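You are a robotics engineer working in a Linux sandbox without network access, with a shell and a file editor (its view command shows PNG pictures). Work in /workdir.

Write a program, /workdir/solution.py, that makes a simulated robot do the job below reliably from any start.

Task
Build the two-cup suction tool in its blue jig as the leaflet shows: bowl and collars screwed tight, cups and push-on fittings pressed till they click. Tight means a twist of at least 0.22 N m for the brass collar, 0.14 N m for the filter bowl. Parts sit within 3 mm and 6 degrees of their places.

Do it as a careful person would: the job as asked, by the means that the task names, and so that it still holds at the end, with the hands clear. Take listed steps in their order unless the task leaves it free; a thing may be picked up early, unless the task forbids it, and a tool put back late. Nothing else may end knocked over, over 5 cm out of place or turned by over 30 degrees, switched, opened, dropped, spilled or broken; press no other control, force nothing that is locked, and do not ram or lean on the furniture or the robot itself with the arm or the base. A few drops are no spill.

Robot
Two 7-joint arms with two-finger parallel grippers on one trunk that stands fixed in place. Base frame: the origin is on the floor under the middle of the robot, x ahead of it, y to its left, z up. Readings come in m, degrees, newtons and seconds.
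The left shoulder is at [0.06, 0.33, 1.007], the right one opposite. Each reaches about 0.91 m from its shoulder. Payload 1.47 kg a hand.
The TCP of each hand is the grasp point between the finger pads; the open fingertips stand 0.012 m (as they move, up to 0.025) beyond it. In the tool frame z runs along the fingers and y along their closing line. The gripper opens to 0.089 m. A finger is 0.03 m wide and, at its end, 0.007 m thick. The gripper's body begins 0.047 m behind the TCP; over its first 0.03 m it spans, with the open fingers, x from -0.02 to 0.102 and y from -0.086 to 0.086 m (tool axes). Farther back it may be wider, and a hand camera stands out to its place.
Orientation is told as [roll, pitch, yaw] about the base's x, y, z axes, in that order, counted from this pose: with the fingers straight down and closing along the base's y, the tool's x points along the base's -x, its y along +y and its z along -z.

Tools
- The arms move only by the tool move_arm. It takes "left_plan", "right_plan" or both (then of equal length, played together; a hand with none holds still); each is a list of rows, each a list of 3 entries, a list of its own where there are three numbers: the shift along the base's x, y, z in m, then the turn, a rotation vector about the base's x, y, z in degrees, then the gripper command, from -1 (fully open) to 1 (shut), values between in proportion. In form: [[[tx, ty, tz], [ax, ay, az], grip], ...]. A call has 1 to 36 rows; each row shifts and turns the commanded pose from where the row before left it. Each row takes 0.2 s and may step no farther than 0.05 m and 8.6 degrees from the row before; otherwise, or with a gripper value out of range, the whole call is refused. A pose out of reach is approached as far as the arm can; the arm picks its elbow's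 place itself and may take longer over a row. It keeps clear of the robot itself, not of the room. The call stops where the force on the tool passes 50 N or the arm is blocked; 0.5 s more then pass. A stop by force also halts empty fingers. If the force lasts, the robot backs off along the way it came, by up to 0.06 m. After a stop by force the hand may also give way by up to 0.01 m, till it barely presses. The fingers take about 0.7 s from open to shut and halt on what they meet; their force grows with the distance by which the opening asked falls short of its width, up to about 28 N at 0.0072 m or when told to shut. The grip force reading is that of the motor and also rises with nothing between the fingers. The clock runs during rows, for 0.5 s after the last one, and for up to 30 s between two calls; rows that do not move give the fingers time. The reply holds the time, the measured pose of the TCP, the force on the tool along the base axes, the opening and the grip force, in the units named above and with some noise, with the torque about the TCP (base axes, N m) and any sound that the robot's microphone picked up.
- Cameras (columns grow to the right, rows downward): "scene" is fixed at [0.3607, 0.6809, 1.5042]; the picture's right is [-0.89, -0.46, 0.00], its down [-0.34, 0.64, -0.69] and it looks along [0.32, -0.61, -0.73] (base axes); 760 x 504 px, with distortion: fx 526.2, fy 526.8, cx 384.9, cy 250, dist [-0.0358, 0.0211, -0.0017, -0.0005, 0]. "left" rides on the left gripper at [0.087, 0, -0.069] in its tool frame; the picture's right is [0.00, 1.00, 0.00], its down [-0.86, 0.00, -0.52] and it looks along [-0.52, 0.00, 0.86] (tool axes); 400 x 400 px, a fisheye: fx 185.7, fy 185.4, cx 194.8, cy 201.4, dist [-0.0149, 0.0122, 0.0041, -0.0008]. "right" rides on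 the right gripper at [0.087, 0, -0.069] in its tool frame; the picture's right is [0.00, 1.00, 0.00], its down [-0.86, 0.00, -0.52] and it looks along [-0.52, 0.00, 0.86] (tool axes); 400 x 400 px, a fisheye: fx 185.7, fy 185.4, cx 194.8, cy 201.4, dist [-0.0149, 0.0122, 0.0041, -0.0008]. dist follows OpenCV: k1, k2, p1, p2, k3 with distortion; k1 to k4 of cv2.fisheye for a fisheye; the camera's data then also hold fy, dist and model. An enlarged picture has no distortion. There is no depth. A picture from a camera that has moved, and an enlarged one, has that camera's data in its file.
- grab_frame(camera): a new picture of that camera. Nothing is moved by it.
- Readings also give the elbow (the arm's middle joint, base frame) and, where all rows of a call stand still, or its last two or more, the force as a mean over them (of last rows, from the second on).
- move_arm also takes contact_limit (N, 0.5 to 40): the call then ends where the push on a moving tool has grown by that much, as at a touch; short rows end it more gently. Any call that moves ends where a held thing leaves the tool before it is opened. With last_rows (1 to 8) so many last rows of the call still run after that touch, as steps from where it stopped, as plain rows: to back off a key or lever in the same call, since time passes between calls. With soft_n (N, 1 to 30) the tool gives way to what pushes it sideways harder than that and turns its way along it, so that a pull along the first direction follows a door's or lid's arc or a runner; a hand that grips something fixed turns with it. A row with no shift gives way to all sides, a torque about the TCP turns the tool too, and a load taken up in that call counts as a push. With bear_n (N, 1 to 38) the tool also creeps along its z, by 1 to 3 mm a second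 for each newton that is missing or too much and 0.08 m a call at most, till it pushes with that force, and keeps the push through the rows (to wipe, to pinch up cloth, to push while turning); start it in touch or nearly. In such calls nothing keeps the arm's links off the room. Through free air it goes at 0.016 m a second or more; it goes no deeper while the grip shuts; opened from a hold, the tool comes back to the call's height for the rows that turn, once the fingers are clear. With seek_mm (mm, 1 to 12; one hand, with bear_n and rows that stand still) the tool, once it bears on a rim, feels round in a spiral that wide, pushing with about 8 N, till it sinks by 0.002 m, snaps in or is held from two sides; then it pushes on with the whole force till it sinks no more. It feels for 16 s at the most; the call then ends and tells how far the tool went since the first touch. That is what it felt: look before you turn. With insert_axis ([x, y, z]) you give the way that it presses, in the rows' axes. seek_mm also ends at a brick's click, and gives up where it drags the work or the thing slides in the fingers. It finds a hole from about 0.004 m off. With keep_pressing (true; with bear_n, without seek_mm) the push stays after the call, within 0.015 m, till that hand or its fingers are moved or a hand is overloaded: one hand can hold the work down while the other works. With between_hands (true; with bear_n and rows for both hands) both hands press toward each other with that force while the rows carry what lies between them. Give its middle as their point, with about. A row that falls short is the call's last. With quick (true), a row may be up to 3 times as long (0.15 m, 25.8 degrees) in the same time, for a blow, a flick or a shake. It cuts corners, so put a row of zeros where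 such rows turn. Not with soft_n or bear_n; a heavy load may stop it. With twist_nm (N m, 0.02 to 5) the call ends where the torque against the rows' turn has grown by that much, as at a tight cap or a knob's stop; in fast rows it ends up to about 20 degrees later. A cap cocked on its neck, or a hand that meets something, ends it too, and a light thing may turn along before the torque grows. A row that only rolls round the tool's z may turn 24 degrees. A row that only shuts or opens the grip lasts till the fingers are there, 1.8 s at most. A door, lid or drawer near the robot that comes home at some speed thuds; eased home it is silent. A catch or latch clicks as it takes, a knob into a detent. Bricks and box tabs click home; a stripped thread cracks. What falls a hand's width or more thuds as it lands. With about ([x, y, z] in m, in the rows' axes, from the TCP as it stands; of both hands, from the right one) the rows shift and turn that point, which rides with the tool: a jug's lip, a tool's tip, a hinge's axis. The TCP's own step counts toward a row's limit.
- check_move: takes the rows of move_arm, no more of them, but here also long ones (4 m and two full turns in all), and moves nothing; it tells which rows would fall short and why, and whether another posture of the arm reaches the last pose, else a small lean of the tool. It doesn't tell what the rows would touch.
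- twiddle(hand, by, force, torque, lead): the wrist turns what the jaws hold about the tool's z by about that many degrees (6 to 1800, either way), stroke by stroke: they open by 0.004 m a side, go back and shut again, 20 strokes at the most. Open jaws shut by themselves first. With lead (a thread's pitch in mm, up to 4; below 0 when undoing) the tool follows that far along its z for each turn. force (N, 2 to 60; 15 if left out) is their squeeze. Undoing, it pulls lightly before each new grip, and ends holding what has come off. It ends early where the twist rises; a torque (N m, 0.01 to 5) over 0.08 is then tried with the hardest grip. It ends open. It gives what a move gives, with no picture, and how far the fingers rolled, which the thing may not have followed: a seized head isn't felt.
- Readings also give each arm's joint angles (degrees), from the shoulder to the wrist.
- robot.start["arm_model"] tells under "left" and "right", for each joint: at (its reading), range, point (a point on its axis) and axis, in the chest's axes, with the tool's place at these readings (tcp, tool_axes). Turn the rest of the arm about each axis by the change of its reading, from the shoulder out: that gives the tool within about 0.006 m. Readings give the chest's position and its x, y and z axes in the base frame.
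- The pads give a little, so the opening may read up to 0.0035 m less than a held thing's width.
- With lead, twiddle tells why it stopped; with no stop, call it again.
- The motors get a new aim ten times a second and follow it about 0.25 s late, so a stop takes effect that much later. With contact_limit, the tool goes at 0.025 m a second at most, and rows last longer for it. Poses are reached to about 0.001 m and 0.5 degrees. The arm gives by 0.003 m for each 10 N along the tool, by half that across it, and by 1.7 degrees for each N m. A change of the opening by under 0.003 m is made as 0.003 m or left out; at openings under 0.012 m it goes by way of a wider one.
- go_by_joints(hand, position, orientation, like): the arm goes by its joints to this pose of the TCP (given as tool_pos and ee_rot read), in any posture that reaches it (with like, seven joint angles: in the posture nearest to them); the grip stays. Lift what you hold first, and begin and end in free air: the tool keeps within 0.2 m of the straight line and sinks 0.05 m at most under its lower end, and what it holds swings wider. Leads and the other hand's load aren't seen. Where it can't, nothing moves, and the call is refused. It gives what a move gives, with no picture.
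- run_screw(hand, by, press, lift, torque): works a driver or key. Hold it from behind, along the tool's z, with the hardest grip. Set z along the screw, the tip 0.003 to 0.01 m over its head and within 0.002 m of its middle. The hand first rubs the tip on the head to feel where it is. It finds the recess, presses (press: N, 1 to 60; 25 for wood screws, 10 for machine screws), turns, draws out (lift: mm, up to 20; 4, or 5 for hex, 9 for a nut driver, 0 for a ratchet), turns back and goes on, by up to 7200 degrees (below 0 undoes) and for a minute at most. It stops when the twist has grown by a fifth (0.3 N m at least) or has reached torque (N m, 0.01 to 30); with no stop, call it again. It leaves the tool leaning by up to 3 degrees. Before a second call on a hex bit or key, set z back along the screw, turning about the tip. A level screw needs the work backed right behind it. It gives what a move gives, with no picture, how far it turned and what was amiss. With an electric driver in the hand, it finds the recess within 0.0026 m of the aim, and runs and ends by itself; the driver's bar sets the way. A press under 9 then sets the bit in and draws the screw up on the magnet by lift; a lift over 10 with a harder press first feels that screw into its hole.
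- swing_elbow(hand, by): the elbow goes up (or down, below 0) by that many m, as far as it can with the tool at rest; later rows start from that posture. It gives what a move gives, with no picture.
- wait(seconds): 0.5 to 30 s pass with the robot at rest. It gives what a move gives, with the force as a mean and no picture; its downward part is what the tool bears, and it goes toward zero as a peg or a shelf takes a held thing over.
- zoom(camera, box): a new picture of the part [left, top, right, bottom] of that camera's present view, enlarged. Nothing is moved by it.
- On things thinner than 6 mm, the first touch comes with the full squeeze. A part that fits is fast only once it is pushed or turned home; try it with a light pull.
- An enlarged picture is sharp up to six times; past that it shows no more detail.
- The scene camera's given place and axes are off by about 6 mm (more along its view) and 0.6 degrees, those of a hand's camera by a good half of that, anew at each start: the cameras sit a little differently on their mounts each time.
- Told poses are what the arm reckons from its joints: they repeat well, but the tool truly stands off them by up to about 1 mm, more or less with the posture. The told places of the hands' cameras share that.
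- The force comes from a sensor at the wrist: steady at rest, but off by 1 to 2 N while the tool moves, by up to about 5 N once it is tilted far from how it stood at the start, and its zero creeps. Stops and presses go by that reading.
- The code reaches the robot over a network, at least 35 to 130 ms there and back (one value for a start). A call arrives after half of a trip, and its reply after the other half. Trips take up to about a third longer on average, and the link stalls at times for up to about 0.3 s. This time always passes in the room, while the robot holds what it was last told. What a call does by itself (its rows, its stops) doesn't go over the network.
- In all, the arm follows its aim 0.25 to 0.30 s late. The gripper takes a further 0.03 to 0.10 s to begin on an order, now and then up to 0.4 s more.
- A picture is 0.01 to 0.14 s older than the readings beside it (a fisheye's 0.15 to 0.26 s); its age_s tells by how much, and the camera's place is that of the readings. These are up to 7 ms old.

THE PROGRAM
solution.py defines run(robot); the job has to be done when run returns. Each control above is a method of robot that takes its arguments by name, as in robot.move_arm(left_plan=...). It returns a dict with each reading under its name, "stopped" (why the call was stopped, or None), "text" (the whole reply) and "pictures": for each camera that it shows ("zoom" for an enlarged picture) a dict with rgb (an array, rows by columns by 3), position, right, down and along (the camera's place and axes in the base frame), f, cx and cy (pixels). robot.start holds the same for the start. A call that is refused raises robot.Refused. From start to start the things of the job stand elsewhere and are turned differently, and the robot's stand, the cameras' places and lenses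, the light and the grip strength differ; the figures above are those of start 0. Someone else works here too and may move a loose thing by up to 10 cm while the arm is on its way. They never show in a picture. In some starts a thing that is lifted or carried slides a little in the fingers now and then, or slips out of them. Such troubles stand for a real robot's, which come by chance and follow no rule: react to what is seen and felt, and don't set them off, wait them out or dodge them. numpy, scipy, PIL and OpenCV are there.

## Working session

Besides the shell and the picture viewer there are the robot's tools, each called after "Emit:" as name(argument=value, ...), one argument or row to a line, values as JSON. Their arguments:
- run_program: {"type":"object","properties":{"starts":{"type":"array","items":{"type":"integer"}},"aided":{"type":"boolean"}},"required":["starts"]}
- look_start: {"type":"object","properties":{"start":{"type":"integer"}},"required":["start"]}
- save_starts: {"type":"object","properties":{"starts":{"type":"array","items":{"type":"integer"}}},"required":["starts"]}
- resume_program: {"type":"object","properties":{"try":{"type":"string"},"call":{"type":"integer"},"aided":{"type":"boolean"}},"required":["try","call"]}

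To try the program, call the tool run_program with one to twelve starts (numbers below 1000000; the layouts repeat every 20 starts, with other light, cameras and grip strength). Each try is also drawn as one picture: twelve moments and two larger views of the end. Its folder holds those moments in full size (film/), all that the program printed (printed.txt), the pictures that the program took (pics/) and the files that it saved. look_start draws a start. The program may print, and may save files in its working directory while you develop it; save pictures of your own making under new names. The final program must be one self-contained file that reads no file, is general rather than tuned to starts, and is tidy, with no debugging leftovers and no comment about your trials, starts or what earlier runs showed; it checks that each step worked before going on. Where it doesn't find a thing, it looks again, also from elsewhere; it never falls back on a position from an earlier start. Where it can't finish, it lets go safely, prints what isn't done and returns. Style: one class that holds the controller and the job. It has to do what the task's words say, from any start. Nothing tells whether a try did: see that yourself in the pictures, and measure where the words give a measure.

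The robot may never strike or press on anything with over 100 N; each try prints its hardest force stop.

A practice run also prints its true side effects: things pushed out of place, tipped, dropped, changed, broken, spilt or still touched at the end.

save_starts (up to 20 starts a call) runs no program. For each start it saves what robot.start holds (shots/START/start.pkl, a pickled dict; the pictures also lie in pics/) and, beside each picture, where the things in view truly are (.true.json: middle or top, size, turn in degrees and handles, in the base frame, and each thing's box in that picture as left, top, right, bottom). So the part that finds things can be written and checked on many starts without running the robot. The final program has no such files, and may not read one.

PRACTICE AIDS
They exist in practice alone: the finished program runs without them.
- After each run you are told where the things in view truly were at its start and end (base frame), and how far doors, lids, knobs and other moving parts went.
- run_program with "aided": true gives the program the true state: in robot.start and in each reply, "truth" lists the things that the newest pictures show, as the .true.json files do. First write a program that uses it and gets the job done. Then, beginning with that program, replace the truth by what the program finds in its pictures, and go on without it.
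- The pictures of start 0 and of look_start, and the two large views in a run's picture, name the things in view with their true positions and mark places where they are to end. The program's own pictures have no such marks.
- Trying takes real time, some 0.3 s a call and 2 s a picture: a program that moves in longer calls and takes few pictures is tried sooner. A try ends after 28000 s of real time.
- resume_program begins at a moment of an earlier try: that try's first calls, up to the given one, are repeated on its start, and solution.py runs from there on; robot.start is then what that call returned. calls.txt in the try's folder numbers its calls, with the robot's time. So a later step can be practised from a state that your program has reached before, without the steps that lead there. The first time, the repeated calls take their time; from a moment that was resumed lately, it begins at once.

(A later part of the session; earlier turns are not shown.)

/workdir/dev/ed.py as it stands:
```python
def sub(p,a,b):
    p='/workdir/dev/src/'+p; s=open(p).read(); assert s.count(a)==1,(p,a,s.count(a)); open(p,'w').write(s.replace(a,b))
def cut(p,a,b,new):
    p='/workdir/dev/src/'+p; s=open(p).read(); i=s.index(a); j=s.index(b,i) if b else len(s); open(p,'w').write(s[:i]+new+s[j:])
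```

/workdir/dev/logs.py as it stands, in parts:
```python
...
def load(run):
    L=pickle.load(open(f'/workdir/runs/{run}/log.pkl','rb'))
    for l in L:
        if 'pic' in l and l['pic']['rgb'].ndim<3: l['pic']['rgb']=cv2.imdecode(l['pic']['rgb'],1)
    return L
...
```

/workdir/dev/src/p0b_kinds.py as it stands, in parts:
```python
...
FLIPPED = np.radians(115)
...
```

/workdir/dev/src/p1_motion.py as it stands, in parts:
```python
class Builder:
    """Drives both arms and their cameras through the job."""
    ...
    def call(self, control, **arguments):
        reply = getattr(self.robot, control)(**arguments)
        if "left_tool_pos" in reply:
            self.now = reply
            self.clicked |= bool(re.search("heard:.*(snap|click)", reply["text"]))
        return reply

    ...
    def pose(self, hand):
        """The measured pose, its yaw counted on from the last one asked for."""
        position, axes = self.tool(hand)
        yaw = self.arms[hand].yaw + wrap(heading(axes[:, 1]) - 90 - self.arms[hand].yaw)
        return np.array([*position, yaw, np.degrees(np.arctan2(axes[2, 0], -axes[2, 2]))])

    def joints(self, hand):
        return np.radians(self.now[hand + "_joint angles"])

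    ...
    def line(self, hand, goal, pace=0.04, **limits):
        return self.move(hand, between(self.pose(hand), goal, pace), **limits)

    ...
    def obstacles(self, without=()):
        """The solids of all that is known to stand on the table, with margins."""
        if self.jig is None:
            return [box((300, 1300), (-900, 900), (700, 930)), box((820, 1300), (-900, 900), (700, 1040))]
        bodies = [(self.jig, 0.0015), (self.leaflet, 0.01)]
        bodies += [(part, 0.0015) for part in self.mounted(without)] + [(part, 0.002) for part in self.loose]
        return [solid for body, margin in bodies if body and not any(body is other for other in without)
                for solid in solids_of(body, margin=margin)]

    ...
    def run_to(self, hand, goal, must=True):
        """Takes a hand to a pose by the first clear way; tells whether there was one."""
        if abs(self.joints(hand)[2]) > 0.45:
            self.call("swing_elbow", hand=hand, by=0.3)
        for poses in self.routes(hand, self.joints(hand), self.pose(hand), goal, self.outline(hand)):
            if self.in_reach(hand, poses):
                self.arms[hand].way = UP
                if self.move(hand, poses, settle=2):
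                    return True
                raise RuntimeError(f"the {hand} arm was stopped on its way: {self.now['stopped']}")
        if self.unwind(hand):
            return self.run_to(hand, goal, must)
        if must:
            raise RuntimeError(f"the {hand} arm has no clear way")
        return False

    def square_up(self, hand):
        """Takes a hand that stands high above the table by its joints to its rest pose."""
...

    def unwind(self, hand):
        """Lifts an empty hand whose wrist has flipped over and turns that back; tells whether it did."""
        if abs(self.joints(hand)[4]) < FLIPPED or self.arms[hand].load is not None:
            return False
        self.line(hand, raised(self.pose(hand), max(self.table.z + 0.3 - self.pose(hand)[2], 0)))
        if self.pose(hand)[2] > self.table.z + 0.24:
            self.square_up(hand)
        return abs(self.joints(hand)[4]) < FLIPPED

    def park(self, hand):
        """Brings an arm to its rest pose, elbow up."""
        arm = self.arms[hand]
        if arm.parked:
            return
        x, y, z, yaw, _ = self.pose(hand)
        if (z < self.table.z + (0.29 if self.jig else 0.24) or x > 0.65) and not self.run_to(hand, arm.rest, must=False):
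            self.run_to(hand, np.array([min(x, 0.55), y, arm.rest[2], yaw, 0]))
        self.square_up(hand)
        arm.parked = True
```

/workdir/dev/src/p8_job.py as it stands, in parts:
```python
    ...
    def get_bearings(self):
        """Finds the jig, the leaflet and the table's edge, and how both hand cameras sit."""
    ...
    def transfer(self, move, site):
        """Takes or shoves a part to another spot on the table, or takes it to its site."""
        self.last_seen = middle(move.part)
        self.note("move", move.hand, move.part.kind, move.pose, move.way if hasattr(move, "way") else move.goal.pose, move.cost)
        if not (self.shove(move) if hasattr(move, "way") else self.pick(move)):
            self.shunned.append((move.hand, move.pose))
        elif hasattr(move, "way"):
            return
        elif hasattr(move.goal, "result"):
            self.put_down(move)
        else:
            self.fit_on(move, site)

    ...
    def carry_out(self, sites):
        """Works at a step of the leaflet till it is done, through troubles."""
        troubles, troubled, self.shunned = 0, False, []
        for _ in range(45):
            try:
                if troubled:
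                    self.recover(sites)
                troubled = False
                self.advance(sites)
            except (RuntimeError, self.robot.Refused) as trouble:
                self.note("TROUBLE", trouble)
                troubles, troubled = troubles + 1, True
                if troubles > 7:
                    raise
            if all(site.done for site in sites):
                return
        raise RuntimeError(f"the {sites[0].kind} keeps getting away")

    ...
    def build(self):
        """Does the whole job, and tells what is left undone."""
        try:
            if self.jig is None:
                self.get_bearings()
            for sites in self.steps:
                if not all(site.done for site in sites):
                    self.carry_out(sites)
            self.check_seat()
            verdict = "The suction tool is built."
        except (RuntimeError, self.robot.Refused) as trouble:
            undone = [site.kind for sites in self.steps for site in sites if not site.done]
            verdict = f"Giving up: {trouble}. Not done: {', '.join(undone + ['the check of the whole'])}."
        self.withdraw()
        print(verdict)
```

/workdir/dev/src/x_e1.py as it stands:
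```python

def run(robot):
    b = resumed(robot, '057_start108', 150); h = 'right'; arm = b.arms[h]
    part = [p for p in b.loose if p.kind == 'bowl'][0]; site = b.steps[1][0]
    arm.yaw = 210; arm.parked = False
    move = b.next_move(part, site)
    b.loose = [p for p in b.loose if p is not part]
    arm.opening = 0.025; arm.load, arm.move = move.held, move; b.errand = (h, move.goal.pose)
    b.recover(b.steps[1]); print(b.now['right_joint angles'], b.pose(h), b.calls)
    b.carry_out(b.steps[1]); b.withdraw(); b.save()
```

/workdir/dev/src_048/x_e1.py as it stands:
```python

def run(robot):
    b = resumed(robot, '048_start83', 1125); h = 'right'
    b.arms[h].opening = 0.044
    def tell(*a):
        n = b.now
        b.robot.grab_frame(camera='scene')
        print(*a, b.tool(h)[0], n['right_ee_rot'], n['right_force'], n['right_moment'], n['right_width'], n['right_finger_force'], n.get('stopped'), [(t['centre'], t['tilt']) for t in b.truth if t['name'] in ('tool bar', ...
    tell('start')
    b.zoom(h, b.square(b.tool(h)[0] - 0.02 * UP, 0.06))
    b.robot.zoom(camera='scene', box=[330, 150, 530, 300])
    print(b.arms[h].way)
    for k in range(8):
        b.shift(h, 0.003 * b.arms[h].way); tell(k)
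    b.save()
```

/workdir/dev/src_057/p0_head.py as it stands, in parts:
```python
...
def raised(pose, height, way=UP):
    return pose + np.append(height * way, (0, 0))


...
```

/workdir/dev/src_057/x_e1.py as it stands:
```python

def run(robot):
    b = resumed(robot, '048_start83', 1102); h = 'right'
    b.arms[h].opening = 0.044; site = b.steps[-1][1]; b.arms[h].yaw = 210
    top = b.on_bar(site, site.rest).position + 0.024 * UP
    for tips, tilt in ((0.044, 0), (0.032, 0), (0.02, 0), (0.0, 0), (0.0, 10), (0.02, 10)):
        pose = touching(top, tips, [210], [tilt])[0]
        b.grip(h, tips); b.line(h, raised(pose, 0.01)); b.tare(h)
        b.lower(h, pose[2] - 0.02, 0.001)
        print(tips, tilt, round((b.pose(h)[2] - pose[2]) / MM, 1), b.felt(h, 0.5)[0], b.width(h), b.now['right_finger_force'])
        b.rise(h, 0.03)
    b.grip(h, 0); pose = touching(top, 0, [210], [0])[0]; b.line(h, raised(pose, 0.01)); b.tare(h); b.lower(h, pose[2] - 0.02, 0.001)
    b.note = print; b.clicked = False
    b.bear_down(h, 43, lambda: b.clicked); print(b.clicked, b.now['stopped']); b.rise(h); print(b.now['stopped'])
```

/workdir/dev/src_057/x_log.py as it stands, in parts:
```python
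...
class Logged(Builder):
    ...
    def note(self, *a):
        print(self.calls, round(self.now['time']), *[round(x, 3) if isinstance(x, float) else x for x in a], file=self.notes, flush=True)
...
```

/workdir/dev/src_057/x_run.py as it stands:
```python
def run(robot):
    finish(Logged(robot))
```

```bash
cd /workdir/dev; cat src/p5_parts.py; cat build.py mk.sh src/x_run.py
```

```text
    # ---- finding parts

    def prepare(self, view, level):
        """Readies a view for finding parts that rest at a level; tells whether it shows enough of the table.

        Clear are the pixels that nothing hides at that level; plain are those of them whose
        colour can be trusted, with neither the floor nor the leaflet behind.
        """
        places = np.stack(np.meshgrid(*map(np.arange, view.image.shape[1::-1])), -1)
        points, fixed = on_level(view, places, self.table.z), self.obstacles([*self.loose, self.leaflet])
        load = self.arms[view.hand].load
        near = view.fingers + ([] if load is None else placed(solids_of(load), *view.tool, 0.003))
        table = self.on_table(points, 0.004) & ~cover(view, solids_of(self.leaflet, margin=0.007) if self.leaflet else [])
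        bare = table & ~cover(view, fixed + near)
        if bare.mean() < 0.08:
            return False
        view.level, view.clear = level, ~cover(view, [s for s in fixed if top_of(s) > level + 0.003] + near)
        view.plain, view.scale = view.clear & table, view.f * MM / ((points[bare].mean(0) - view.position) @ view.axes[:, 2])
        view.evidence = self.evidence(self.tints(view, bare), view.plain)
        return True

    def on_table(self, points, margin):
        aside = np.abs(points[..., 1] - self.jig.position[1])
        return (points[..., 0] > self.table.front + margin) & (aside < BENCH - margin)

    def tints(self, view, bare):
        """Brightness and two hues of each pixel against the table round it."""
        small = cv2.resize(view.image, None, fx=0.25, fy=0.25, interpolation=cv2.INTER_AREA)
        seen = cv2.resize(bare.astype(np.uint8), small.shape[1::-1], interpolation=cv2.INTER_NEAREST) > 0
        usual = np.median(small[seen], 0)
        small = np.clip(np.where(seen[..., None], 150 * small / usual, 150), 1, 255).round().astype(np.uint8)
        reach = int(min(14 * view.scale, 60)) + 1
        small = cv2.medianBlur(np.pad(small, ((reach,), (reach,), (0,)), constant_values=150), 2 * reach + 1)
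        ground = cv2.blur(small[reach:-reach, reach:-reach] / 150, (5, 5)) * usual
        ratio = np.log((view.image / cv2.resize(ground, bare.shape[::-1]) + 0.1) / 1.1)
        return ratio @ HUES

    @staticmethod
    def evidence(tints, mask):
        """For each paint a map, from -1 up, of how much likelier it is than the table or anything else.

        Steel in a glare looks white, and yellow in the shade looks ochre.
        """
        logs = {paint: -4 * np.log1p((((tints - mean) / spread) ** 2).sum(2) / 5) - np.log(spread).sum()
                for paint, (mean, spread) in PAINTS.items()}
        other = np.logaddexp(logs.pop("table"), 0.5)
        logs.update(steel=np.maximum(logs["steel"], logs["white"]), yellow=np.maximum(logs["yellow"], logs.pop("ochre")))
        return {paint: (np.clip((log - other) / 3, -1, 2) * mask).astype(np.float32) for paint, log in logs.items()}

    def match(self, view, body, slack=14):
        """Slides a part's painted outline over the evidence: its best score, and the part there."""
        far = np.linalg.norm(middle(body) - view.position)
        centre = pixels(view, middle(body))
        scale = np.linalg.norm(pixels(view, on_level(view, centre, view.level + 0.012) + MM * np.eye(3)) - centre, axis=1).max()
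        half, slack = int(34 * scale), int(slack * scale)
        shrink = max(scale / 0.8, 1)
        solids = sorted(solids_of(body, "look"), key=lambda s: -np.linalg.norm(s.centre - view.position))
        size = int(2 * half / shrink) + 1
        solids = [s for s in solids if s.paint != "inner"]
        labels, paints = np.zeros((size, size), np.uint8), sorted({s.paint for s in solids})
        for solid in solids:
            if solid.paint != "hole" or np.linalg.norm(solid.centre - view.position) < far:
                corners = (silhouette(view, solid) - centre + half) / shrink
                cv2.fillConvexPoly(labels, np.round(16 * corners).astype(np.int32), paints.index(solid.paint) + 1, shift=4)
        steps = np.arange(size + 2 * int(slack / shrink)) * shrink - half - int(slack / shrink) * shrink
        window = (np.stack(np.meshgrid(steps, steps), -1) + centre).astype(np.float32)
        scores = sum(cv2.matchTemplate(cv2.remap(view.evidence[paint], window, None, cv2.INTER_LINEAR),
                                       (labels == index + 1).astype(np.float32), cv2.TM_CCORR)
                     for index, paint in enumerate(paints) if paint != "hole")
        _, score, _, place = cv2.minMaxLoc(scores)
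        point = on_level(view, centre + steps[list(place)] + half, middle(body)[2])
        found = Record(kind=body.kind, position=body.position + point - middle(body), axes=body.axes)
        return score * (shrink / scale) ** 2, score / max((labels > 0).sum(), 1), found

    def refine(self, view, body, slack):
        """A resting part laid onto its edges in a picture, the share of them that fits, and their length."""
        turning, others = not on_round_end(body), solids_of(self.jig)
        pivot, axes = middle(body), turn([0, 0, heading(body.axes[:, 0]) * leans(body)])
        edge = self.edges(view, solids_of(body, "look"), others)
        if len(edge.points) < 20:
            return body, 0.0, 0.0

        def where(edge, change):
            return pixels(view, moved(edge.points, change, pivot, axes))

        shifts = np.pad(grid(slack, 1.5, 2), ((0, 0), (0, 4)))
        steps = pixels(view, pivot + shifts[:, :3] * MM) - pixels(view, pivot)
        turns = np.outer((-12, -6, 0, 6, 12) if turning else (0,), np.eye(6)[5])
        scores = np.array([self.contrast(edge, where(edge, spin) + steps[:, None]).mean(1) for spin in turns])
        best = np.unravel_index(scores.argmax(), scores.shape)
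        body = shifted(body, turns[best[0]] + shifts[best[1]], pivot)
        pivot, axes, edge = middle(body), turn(turns[best[0], 3:]) @ axes, self.edges(view, solids_of(body, "look"), others)
        change, share = self.fit([edge], where, [3, 3, 0, 6 * leans(body), 0, 6 * turning], reaches=(3, 2, 1.5, 1.5))
        return shifted(body, change, pivot, axes), share, edge.length

    def guesses(self, view, kind, point, groups):
        """Parts of a kind, in the likeliest attitudes of each group, laid onto the colours and edges round a point."""
        for group in groups:
            matches = [self.match(view, resting(kind, axes, point)) for axes in group]
            scores = np.array([match[0] for match in matches])
            peaks = (scores >= np.roll(scores, 1)) & (scores >= np.roll(scores, -1)) | (scores > 0.97 * scores.max())
            for index, slack in product([i for i in np.argsort(-scores) if peaks[i] and scores[i] > 50][:4], (1.5, 6)):
                body, body.share, length = self.refine(view, matches[index][2], slack)
                score, fill, _ = self.match(view, body, 0)
                body.merit, body.quality = score + 5 * length * (body.share - 0.7), body.share * np.clip(2 * fill + 0.3, 0, 1)
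                yield body

    def explain(self, view, kind, point):
        """The part of a kind that best explains a picture round a point, or None; it leans only beside a prop."""
        guesses = list(self.guesses(view, kind, point, postures(kind)))
        props = self.obstacles([part for part in self.loose if np.linalg.norm(middle(part) - point) < 0.03])
        if all(body.share < 0.65 for body in guesses) and self.gap(point[None, None], props, 0.05)[0] < 0.04:
            guesses += [body for body in self.guesses(view, kind, point, slopes(kind))
                        if body.share > 0.6 and leans(body) and self.gap(self.cargo(body)[None], props, 0.01)[0] < 0.003]
        return max(guesses, key=lambda body: body.merit, default=None)

    def find_parts(self, view, kinds):
        """The loose parts that a picture shows, each with a weight: how well it shows them."""
        guesses, parts = [], []
        for kind in kinds:
            known = KINDS[kind]
            blurred = cv2.GaussianBlur(view.evidence[known.mark], (0, 0), 2 * view.scale)
            _, _, stats, centres = cv2.connectedComponentsWithStats((blurred > 0.15).astype(np.uint8))
            radius = known.girth.min() / 2
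            points = [on_level(view, centre, view.level + radius)
                      for centre in centres[1:][stats[1:, cv2.CC_STAT_AREA] > 50 * view.scale ** 2]]
            points += [middle(old) for old in self.loose if old.kind == kind and self.share_on(view, view.plain, old) > 0.6
                       and all(np.linalg.norm(middle(old) - point) > 0.02 for point in points)]
            guesses += [self.explain(view, kind, np.append(point[:2], view.level)) for point in points]
        taken = np.zeros_like(view.clear)
        for body in sorted(filter(None, guesses), key=lambda body: -body.merit):
            mask = cover(view, solids_of(body))
            if (mask & taken).sum() < 0.25 * mask.sum():
                taken |= cv2.dilate(mask.astype(np.uint8), np.ones((5, 5))) > 0
                body.quality *= self.share_on(view, view.clear, body) ** 2 * min(4 * self.share_on(view, view.plain, body), 1)
                sight = view.position - middle(body)
                body.weight = body.quality ** 2 * unit(sight)[2] * min(view.f * MM / np.linalg.norm(sight), 2)
                if body.quality > 0.3 and body.merit > 80 and self.supported(body, view.level):
                    parts.append(body)
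        return parts

    @staticmethod
    def share_on(view, mask, body):
        """The share of a part's outline that lies on a mask of a picture."""
        block = solids_of(body)[0]
        return min((cover(view, [block]) & mask).sum() / cv2.contourArea(silhouette(view, block)), 1)

    def supported(self, body, level):
        """Whether the table or the jig is there to bear a part that rests at a level."""
        under = np.append(middle(body)[:2], level - 0.001)
        if level > self.table.z:
            return self.gap(under[None, None], solids_of(self.jig), 0.01)[0] < 0.003
        return self.on_table(under, -0.004)

    def take_in(self, view):
        """Brings the list of loose parts up to date with a picture."""
        if not self.prepare(view, self.table.z):
            return
        finished = [sites[0].kind for sites in self.steps if all(site.done for site in sites)]
        found, kept = self.find_parts(view, [kind for kind in COUNTS if kind not in finished]), []
        for old in [part for part in self.loose if part.kind not in finished]:
            same = [new for new in found if np.linalg.norm(middle(new) - middle(old)) < 0.017]
            if same:
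                found = [new for new in found if not any(new is other for other in same)]
                if same[0].weight > 0.8 * old.weight:
                    vars(old).update(vars(same[0]))
                    found += same[1:]
            elif self.on_bench(old) and self.share_on(view, view.plain, old) > 0.6 and self.match(view, old, 3)[1] < 0.05:
                self.last_seen = middle(old)
                continue
            kept.append(old)
        self.loose = kept + found

    def search_jig(self, view, kind, sightings):
        """Looks for a part on the jig's plate and bar; it counts once two views from different sides agree."""
        for level in self.table.z + np.array([PLATE_TOP, BAR_TOP]):
            for part in self.find_parts(view, [kind]) if self.prepare(view, level) else []:
                part.sight, part.urgency = unit(view.position - middle(part)), 2
                if part.quality < 0.55:
                    continue
                same = [other for other in sightings if np.linalg.norm(middle(part) - middle(other)) < 0.004
                        and part.axes[2] @ other.axes[2] > 0.9 and part.sight @ other.sight < 0.95]
                sightings.append(part)
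                if same and all(np.linalg.norm(middle(part) - middle(other)) > 0.017 for other in self.loose):
                    self.loose.append(max([part] + same, key=lambda body: body.quality))
import sys
src=''.join(open(f'/workdir/dev/src/{n}').read() if '/' not in n else open(n).read() for n in sys.argv[2:])
open(sys.argv[1],'w').write(src)
cd /workdir/dev; python3 build.py ../solution.py p0_head.py p0b_kinds.py p1_motion.py p2_vision.py p3_look.py p4_find.py p5_parts.py p6_plan.py p7_act.py p8_job.py x_log.py x_res.py ${1:-x_run.py} && python3 -c "import ast;ast.parse(open('/workdir/solution.py').read())" && wc -l ../solution.py

def run(robot):
    finish(Logged(robot))
```

```bash
cd /workdir/dev; cat > /tmp/e.py <<'E'
from ed import *
f='p1_motion.py'
sub(f,'''        if self.unwind(hand):
            return self.run_to(hand, goal, must)
''','')
sub(f,'''        if abs(self.joints(hand)[2]) > 0.45:
            self.call("swing_elbow", hand=hand, by=0.3)
''','''        self.unwind(hand)
''')
cut(f,'    def unwind(self','    def park(self','''    def unwind(self, hand):
        """Turns back the wrist of an empty hand if it has flipped over, and raises an elbow that has swivelled."""
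        if abs(self.joints(hand)[4]) > FLIPPED and self.arms[hand].load is None:
            self.line(hand, raised(self.pose(hand), max(self.table.z + 0.3 - self.pose(hand)[2], 0)))
            if self.pose(hand)[2] > self.table.z + 0.24:
                with suppress(self.robot.Refused):
                    self.square_up(hand)
        if abs(self.joints(hand)[2]) > 0.45:
            self.call("swing_elbow", hand=hand, by=0.3)

''')
E
PYTHONPATH=. python3 /tmp/e.py; sh mk.sh x_e1.py; python3 - <<'E'
import pickle,glob
for s in range(20):
    st=pickle.load(open(f'/workdir/shots/{s}/start.pkl','rb'))
    print(s,st['left_joint angles'][4],st['right_joint angles'][4],st['left_tool_pos'],st['right_tool_pos'])
E
```

```text
2300 ../solution.py
0 -27.8 -1.9 [0.4012, 0.2313, 1.0988] [0.3818, -0.0855, 1.0593]
1 -9.7 -18.8 [0.3596, 0.1547, 1.1246] [0.4312, -0.1677, 1.0644]
2 -14.8 0.5 [0.3707, 0.2775, 1.1211] [0.3904, -0.0332, 1.06]
3 26.0 -1.8 [0.334, 0.3197, 1.1187] [0.4626, -0.0153, 1.1008]
4 -10.1 -23.6 [0.4405, 0.1421, 1.0471] [0.4057, -0.2228, 1.0878]
5 -29.1 -3.1 [0.3882, 0.2511, 1.1239] [0.3796, -0.0982, 1.0676]
6 -4.3 -8.9 [0.4276, 0.1788, 1.0402] [0.3628, -0.1478, 1.0952]
7 -29.4 -1.8 [0.3966, 0.2392, 1.077] [0.3826, -0.0827, 1.07]
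8 -4.3 -10.0 [0.4422, 0.1336, 1.053] [0.3618, -0.1495, 1.1155]
9 -5.4 -18.1 [0.4115, 0.2121, 1.0883] [0.4333, -0.1635, 1.0679]
10 -17.7 -24.0 [0.4302, 0.171, 1.0641] [0.4046, -0.2244, 1.0802]
11 -20.5 0.1 [0.3552, 0.297, 1.1124] [0.3872, -0.0624, 1.0748]
12 -8.6 -24.9 [0.369, 0.1305, 1.0945] [0.4087, -0.217, 1.0459]
13 -6.0 -26.1 [0.3681, 0.1351, 1.1192] [0.3805, -0.2633, 1.105]
14 -3.6 -8.8 [0.43, 0.1703, 1.0717] [0.3613, -0.1497, 1.0995]
15 -32.0 0.3 [0.3793, 0.2653, 1.0679] [0.386, -0.0684, 1.0918]
16 -10.0 -8.3 [0.3596, 0.1536, 1.1104] [0.3652, -0.141, 1.0994]
17 -1.1 -15.0 [0.382, 0.0865, 1.0768] [0.3319, -0.208, 1.1303]
18 -15.5 0.6 [0.3297, 0.2114, 1.1348] [0.3885, -0.0485, 1.0483]
19 23.1 0.5 [0.4437, 0.4032, 1.0749] [0.3868, -0.0635, 1.1332]
```

Emit:
resume_program(
  try="runs/057_start108",
  call=150,
  aided=true,
)

```text
start 108: the program ran to its end; ended at 425 s after 95 calls; force stops 0; side effects: none; picture: runs/063_start108/film.png
truly, at the start (base frame, m): guide bush middle [0.505, 0.391, 0.748], turned 67.0 degrees; stem spring middle [0.548, -0.001, 0.752], turned -72.0 degrees; stem sleeve middle [0.469, 0.019, 0.753], turned -13.0 degrees; guide bush middle [0.586, -0.312, 0.748], turned 91.0 degrees; stem spring middle [0.547, -0.118, 0.752], turned -146.0 degrees; stem sleeve middle [0.511, -0.163, 0.753], turned 62.0 degrees; filter element middle [0.827, 0.262, 0.755], turned 152.0 degrees; brass collar middle [0.575, 0.416, 0.746], turned -75.0 degrees; bellows cup middle [0.525, 0.193, 0.752], turned 150.0 degrees; brass collar middle [0.771, -0.28, 0.746], turned 103.0 degrees; bellows cup middle [0.725, -0.38, 0.752], turned 135.0 degrees; filter bowl middle [0.774, -0.017, 0.757], turned -40.0 degrees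; vacuum sensor middle [0.588, -0.183, 0.752], turned -115.0 degrees; vacuum ejector middle [0.523, -0.299, 0.753], turned 172.0 degrees; bronze silencer middle [0.591, -0.239, 0.749], turned 79.0 degrees; tool bar middle [0.68, -0.01, 0.825], turned -90.0 degrees
truly, at the end (base frame, m): guide bush middle [0.505, 0.391, 0.748], turned 67.0 degrees; stem spring middle [0.548, -0.001, 0.752], turned -72.0 degrees; stem sleeve middle [0.469, 0.019, 0.753], turned -13.0 degrees; guide bush middle [0.586, -0.312, 0.748], turned 91.0 degrees; stem spring middle [0.547, -0.118, 0.752], turned -146.0 degrees; stem sleeve middle [0.511, -0.163, 0.753], turned 62.0 degrees; filter element middle [0.681, 0.05, 0.83], turned 167.0 degrees; brass collar middle [0.575, 0.416, 0.746], turned -75.0 degrees; bellows cup middle [0.525, 0.193, 0.752], turned 150.0 degrees; brass collar middle [0.771, -0.28, 0.746], turned 103.0 degrees; bellows cup middle [0.725, -0.38, 0.752], turned 135.0 degrees; filter bowl middle [0.68, 0.05, 0.83], turned 70.0 degrees; vacuum sensor middle [0.588, -0.183, 0.752], turned -115.0 degrees; vacuum ejector middle [0.523, -0.299, 0.753], turned 172.0 degrees; bronze silencer middle [0.591, -0.239, 0.749], turned 79.0 degrees
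[-3.7, 24.0, 27.7, 117.3, -149.1, 3.9, 136.0] [  0.563  -0.059   0.84  209.942  45.1  ] 153
```

```bash
cd /workdir; grep -v " turn " runs/063_start108/notes.txt | cut -c1-200 | head -24; sed -n '/def run_to/,$p' dev/src/p1_motion.py
```

```text
153 243 advance bowl 13
153 243 HUNT bowl [ 0.563 -0.059  0.791]
158 254 HUNTED True [([0.575, -0.051, 0.757], 91)]
158 254 advance bowl 14
158 254 move right bowl [  0.561  -0.058   0.77  210.067  45.   ] [  0.574  -0.043   0.776 280.    -45.   ] 2.55
169 273 slide [0 0 1 0 0 0] 1.0
169 273 load bowl [ 0.137 -0.797  0.667  0.    -1.553  0.   ] 0.759
169 273 inhand 2 [ 0.8 -0.1  1.7] 1
173 280 advance bowl 14
173 280 move left bowl [  0.576  -0.056   0.791 250.129  10.   ] [  0.677   0.05    0.864 195.     10.   ] 0.24
186 303 sight [-0.075  0.     0.   ]
187 303 slide [1 0 0 0 0 0] 1.0
187 303 load bowl [ 0.736  0.926 -0.1    0.    -0.041  0.   ] 0.869
187 303 inhand 4 [ 0.7  0.8 -0.2] 0
188 303 bar 930 [ 0.011 -0.02  -0.68   0.     0.     0.   ] 0.748
188 303 barerr [ 0.4 -0. ]
195 314 sink True 0.094 [-1.     1.201  3.299]
198 317 inspect bowl 0.785 0.388
198 317 advance bowl 13
202 321 bar 767 [ 0.405 -0.364  0.063  0.     0.     0.   ] 0.851
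202 321 barerr [ 0.8 -0.4]
242 418 screwed bowl [([0.68, 0.05, 0.835], 0)]
    def run_to(self, hand, goal, must=True):
        """Takes a hand to a pose by the first clear way; tells whether there was one."""
        self.unwind(hand)
        for poses in self.routes(hand, self.joints(hand), self.pose(hand), goal, self.outline(hand)):
            if self.in_reach(hand, poses):
                self.arms[hand].way = UP
                if self.move(hand, poses, settle=2):
                    return True
                raise RuntimeError(f"the {hand} arm was stopped on its way: {self.now['stopped']}")
        if must:
            raise RuntimeError(f"the {hand} arm has no clear way")
        return False

    def square_up(self, hand):
        """Takes a hand that stands high above the table by its joints to its rest pose."""
        arm = self.arms[hand]
        posture = self.solve(hand, arm.rest[None])[0][0]
        if np.abs(self.joints(hand) - posture).max() > 0.2:
            self.call("go_by_joints", hand=hand, position=arm.rest[:3].tolist(),
                      orientation=[0, 0, 180], like=np.degrees(posture).tolist())
        arm.yaw = 180.0

    def unwind(self, hand):
        """Turns back the wrist of an empty hand if it has flipped over, and raises an elbow that has swivelled."""
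        if abs(self.joints(hand)[4]) > FLIPPED and self.arms[hand].load is None:
            self.line(hand, raised(self.pose(hand), max(self.table.z + 0.3 - self.pose(hand)[2], 0)))
            if self.pose(hand)[2] > self.table.z + 0.24:
                with suppress(self.robot.Refused):
                    self.square_up(hand)
        if abs(self.joints(hand)[2]) > 0.45:
            self.call("swing_elbow", hand=hand, by=0.3)

    def park(self, hand):
        """Brings an arm to its rest pose, elbow up."""
        arm = self.arms[hand]
        if arm.parked:
            return
        x, y, z, yaw, _ = self.pose(hand)
        if (z < self.table.z + (0.29 if self.jig else 0.24) or x > 0.65) and not self.run_to(hand, arm.rest, must=False):
            self.run_to(hand, np.array([min(x, 0.55), y, arm.rest[2], yaw, 0]))
        self.square_up(hand)
        arm.parked = True
```

```bash
cd /workdir/dev; cp -r src src_063; cat > mkfinal.py <<'E'
import ast,re
names='p0_head p0b_kinds p1_motion p2_vision p3_look p4_find p5_parts p6_plan p7_act p8_job'.split()
s=''.join(open(f'/workdir/dev/src/{n}.py').read() for n in names)
s=''.join(l for l in s.splitlines(True) if 'self.note(' not in l)
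a='''            if self.jig is None:
                self.get_bearings()
            for sites in self.steps:
                if not all(site.done for site in sites):
                    self.carry_out(sites)
'''
assert s.count(a)==1
s=s.replace(a,'''            self.get_bearings()
            for sites in self.steps:
                self.carry_out(sites)
''')
s=s.replace('''            except (RuntimeError, self.robot.Refused) as trouble:
                troubles,''','''            except (RuntimeError, self.robot.Refused):
                troubles,''')
s=s.rstrip('\n')+'\n\n\ndef run(robot):\n    Builder(robot).build()\n'
ast.parse(s)
open('/workdir/dev/final.py','w').write(s)
print(len(s.splitlines()), max(map(len,s.splitlines())))
E
python3 mkfinal.py; python3 -m pyflakes final.py 2>&1 | head; grep -n "note\|open(\|pickle" final.py | head; sh mk.sh
```

```text
2194 140
python3.13: No module named pyflakes
2293 ../solution.py
```

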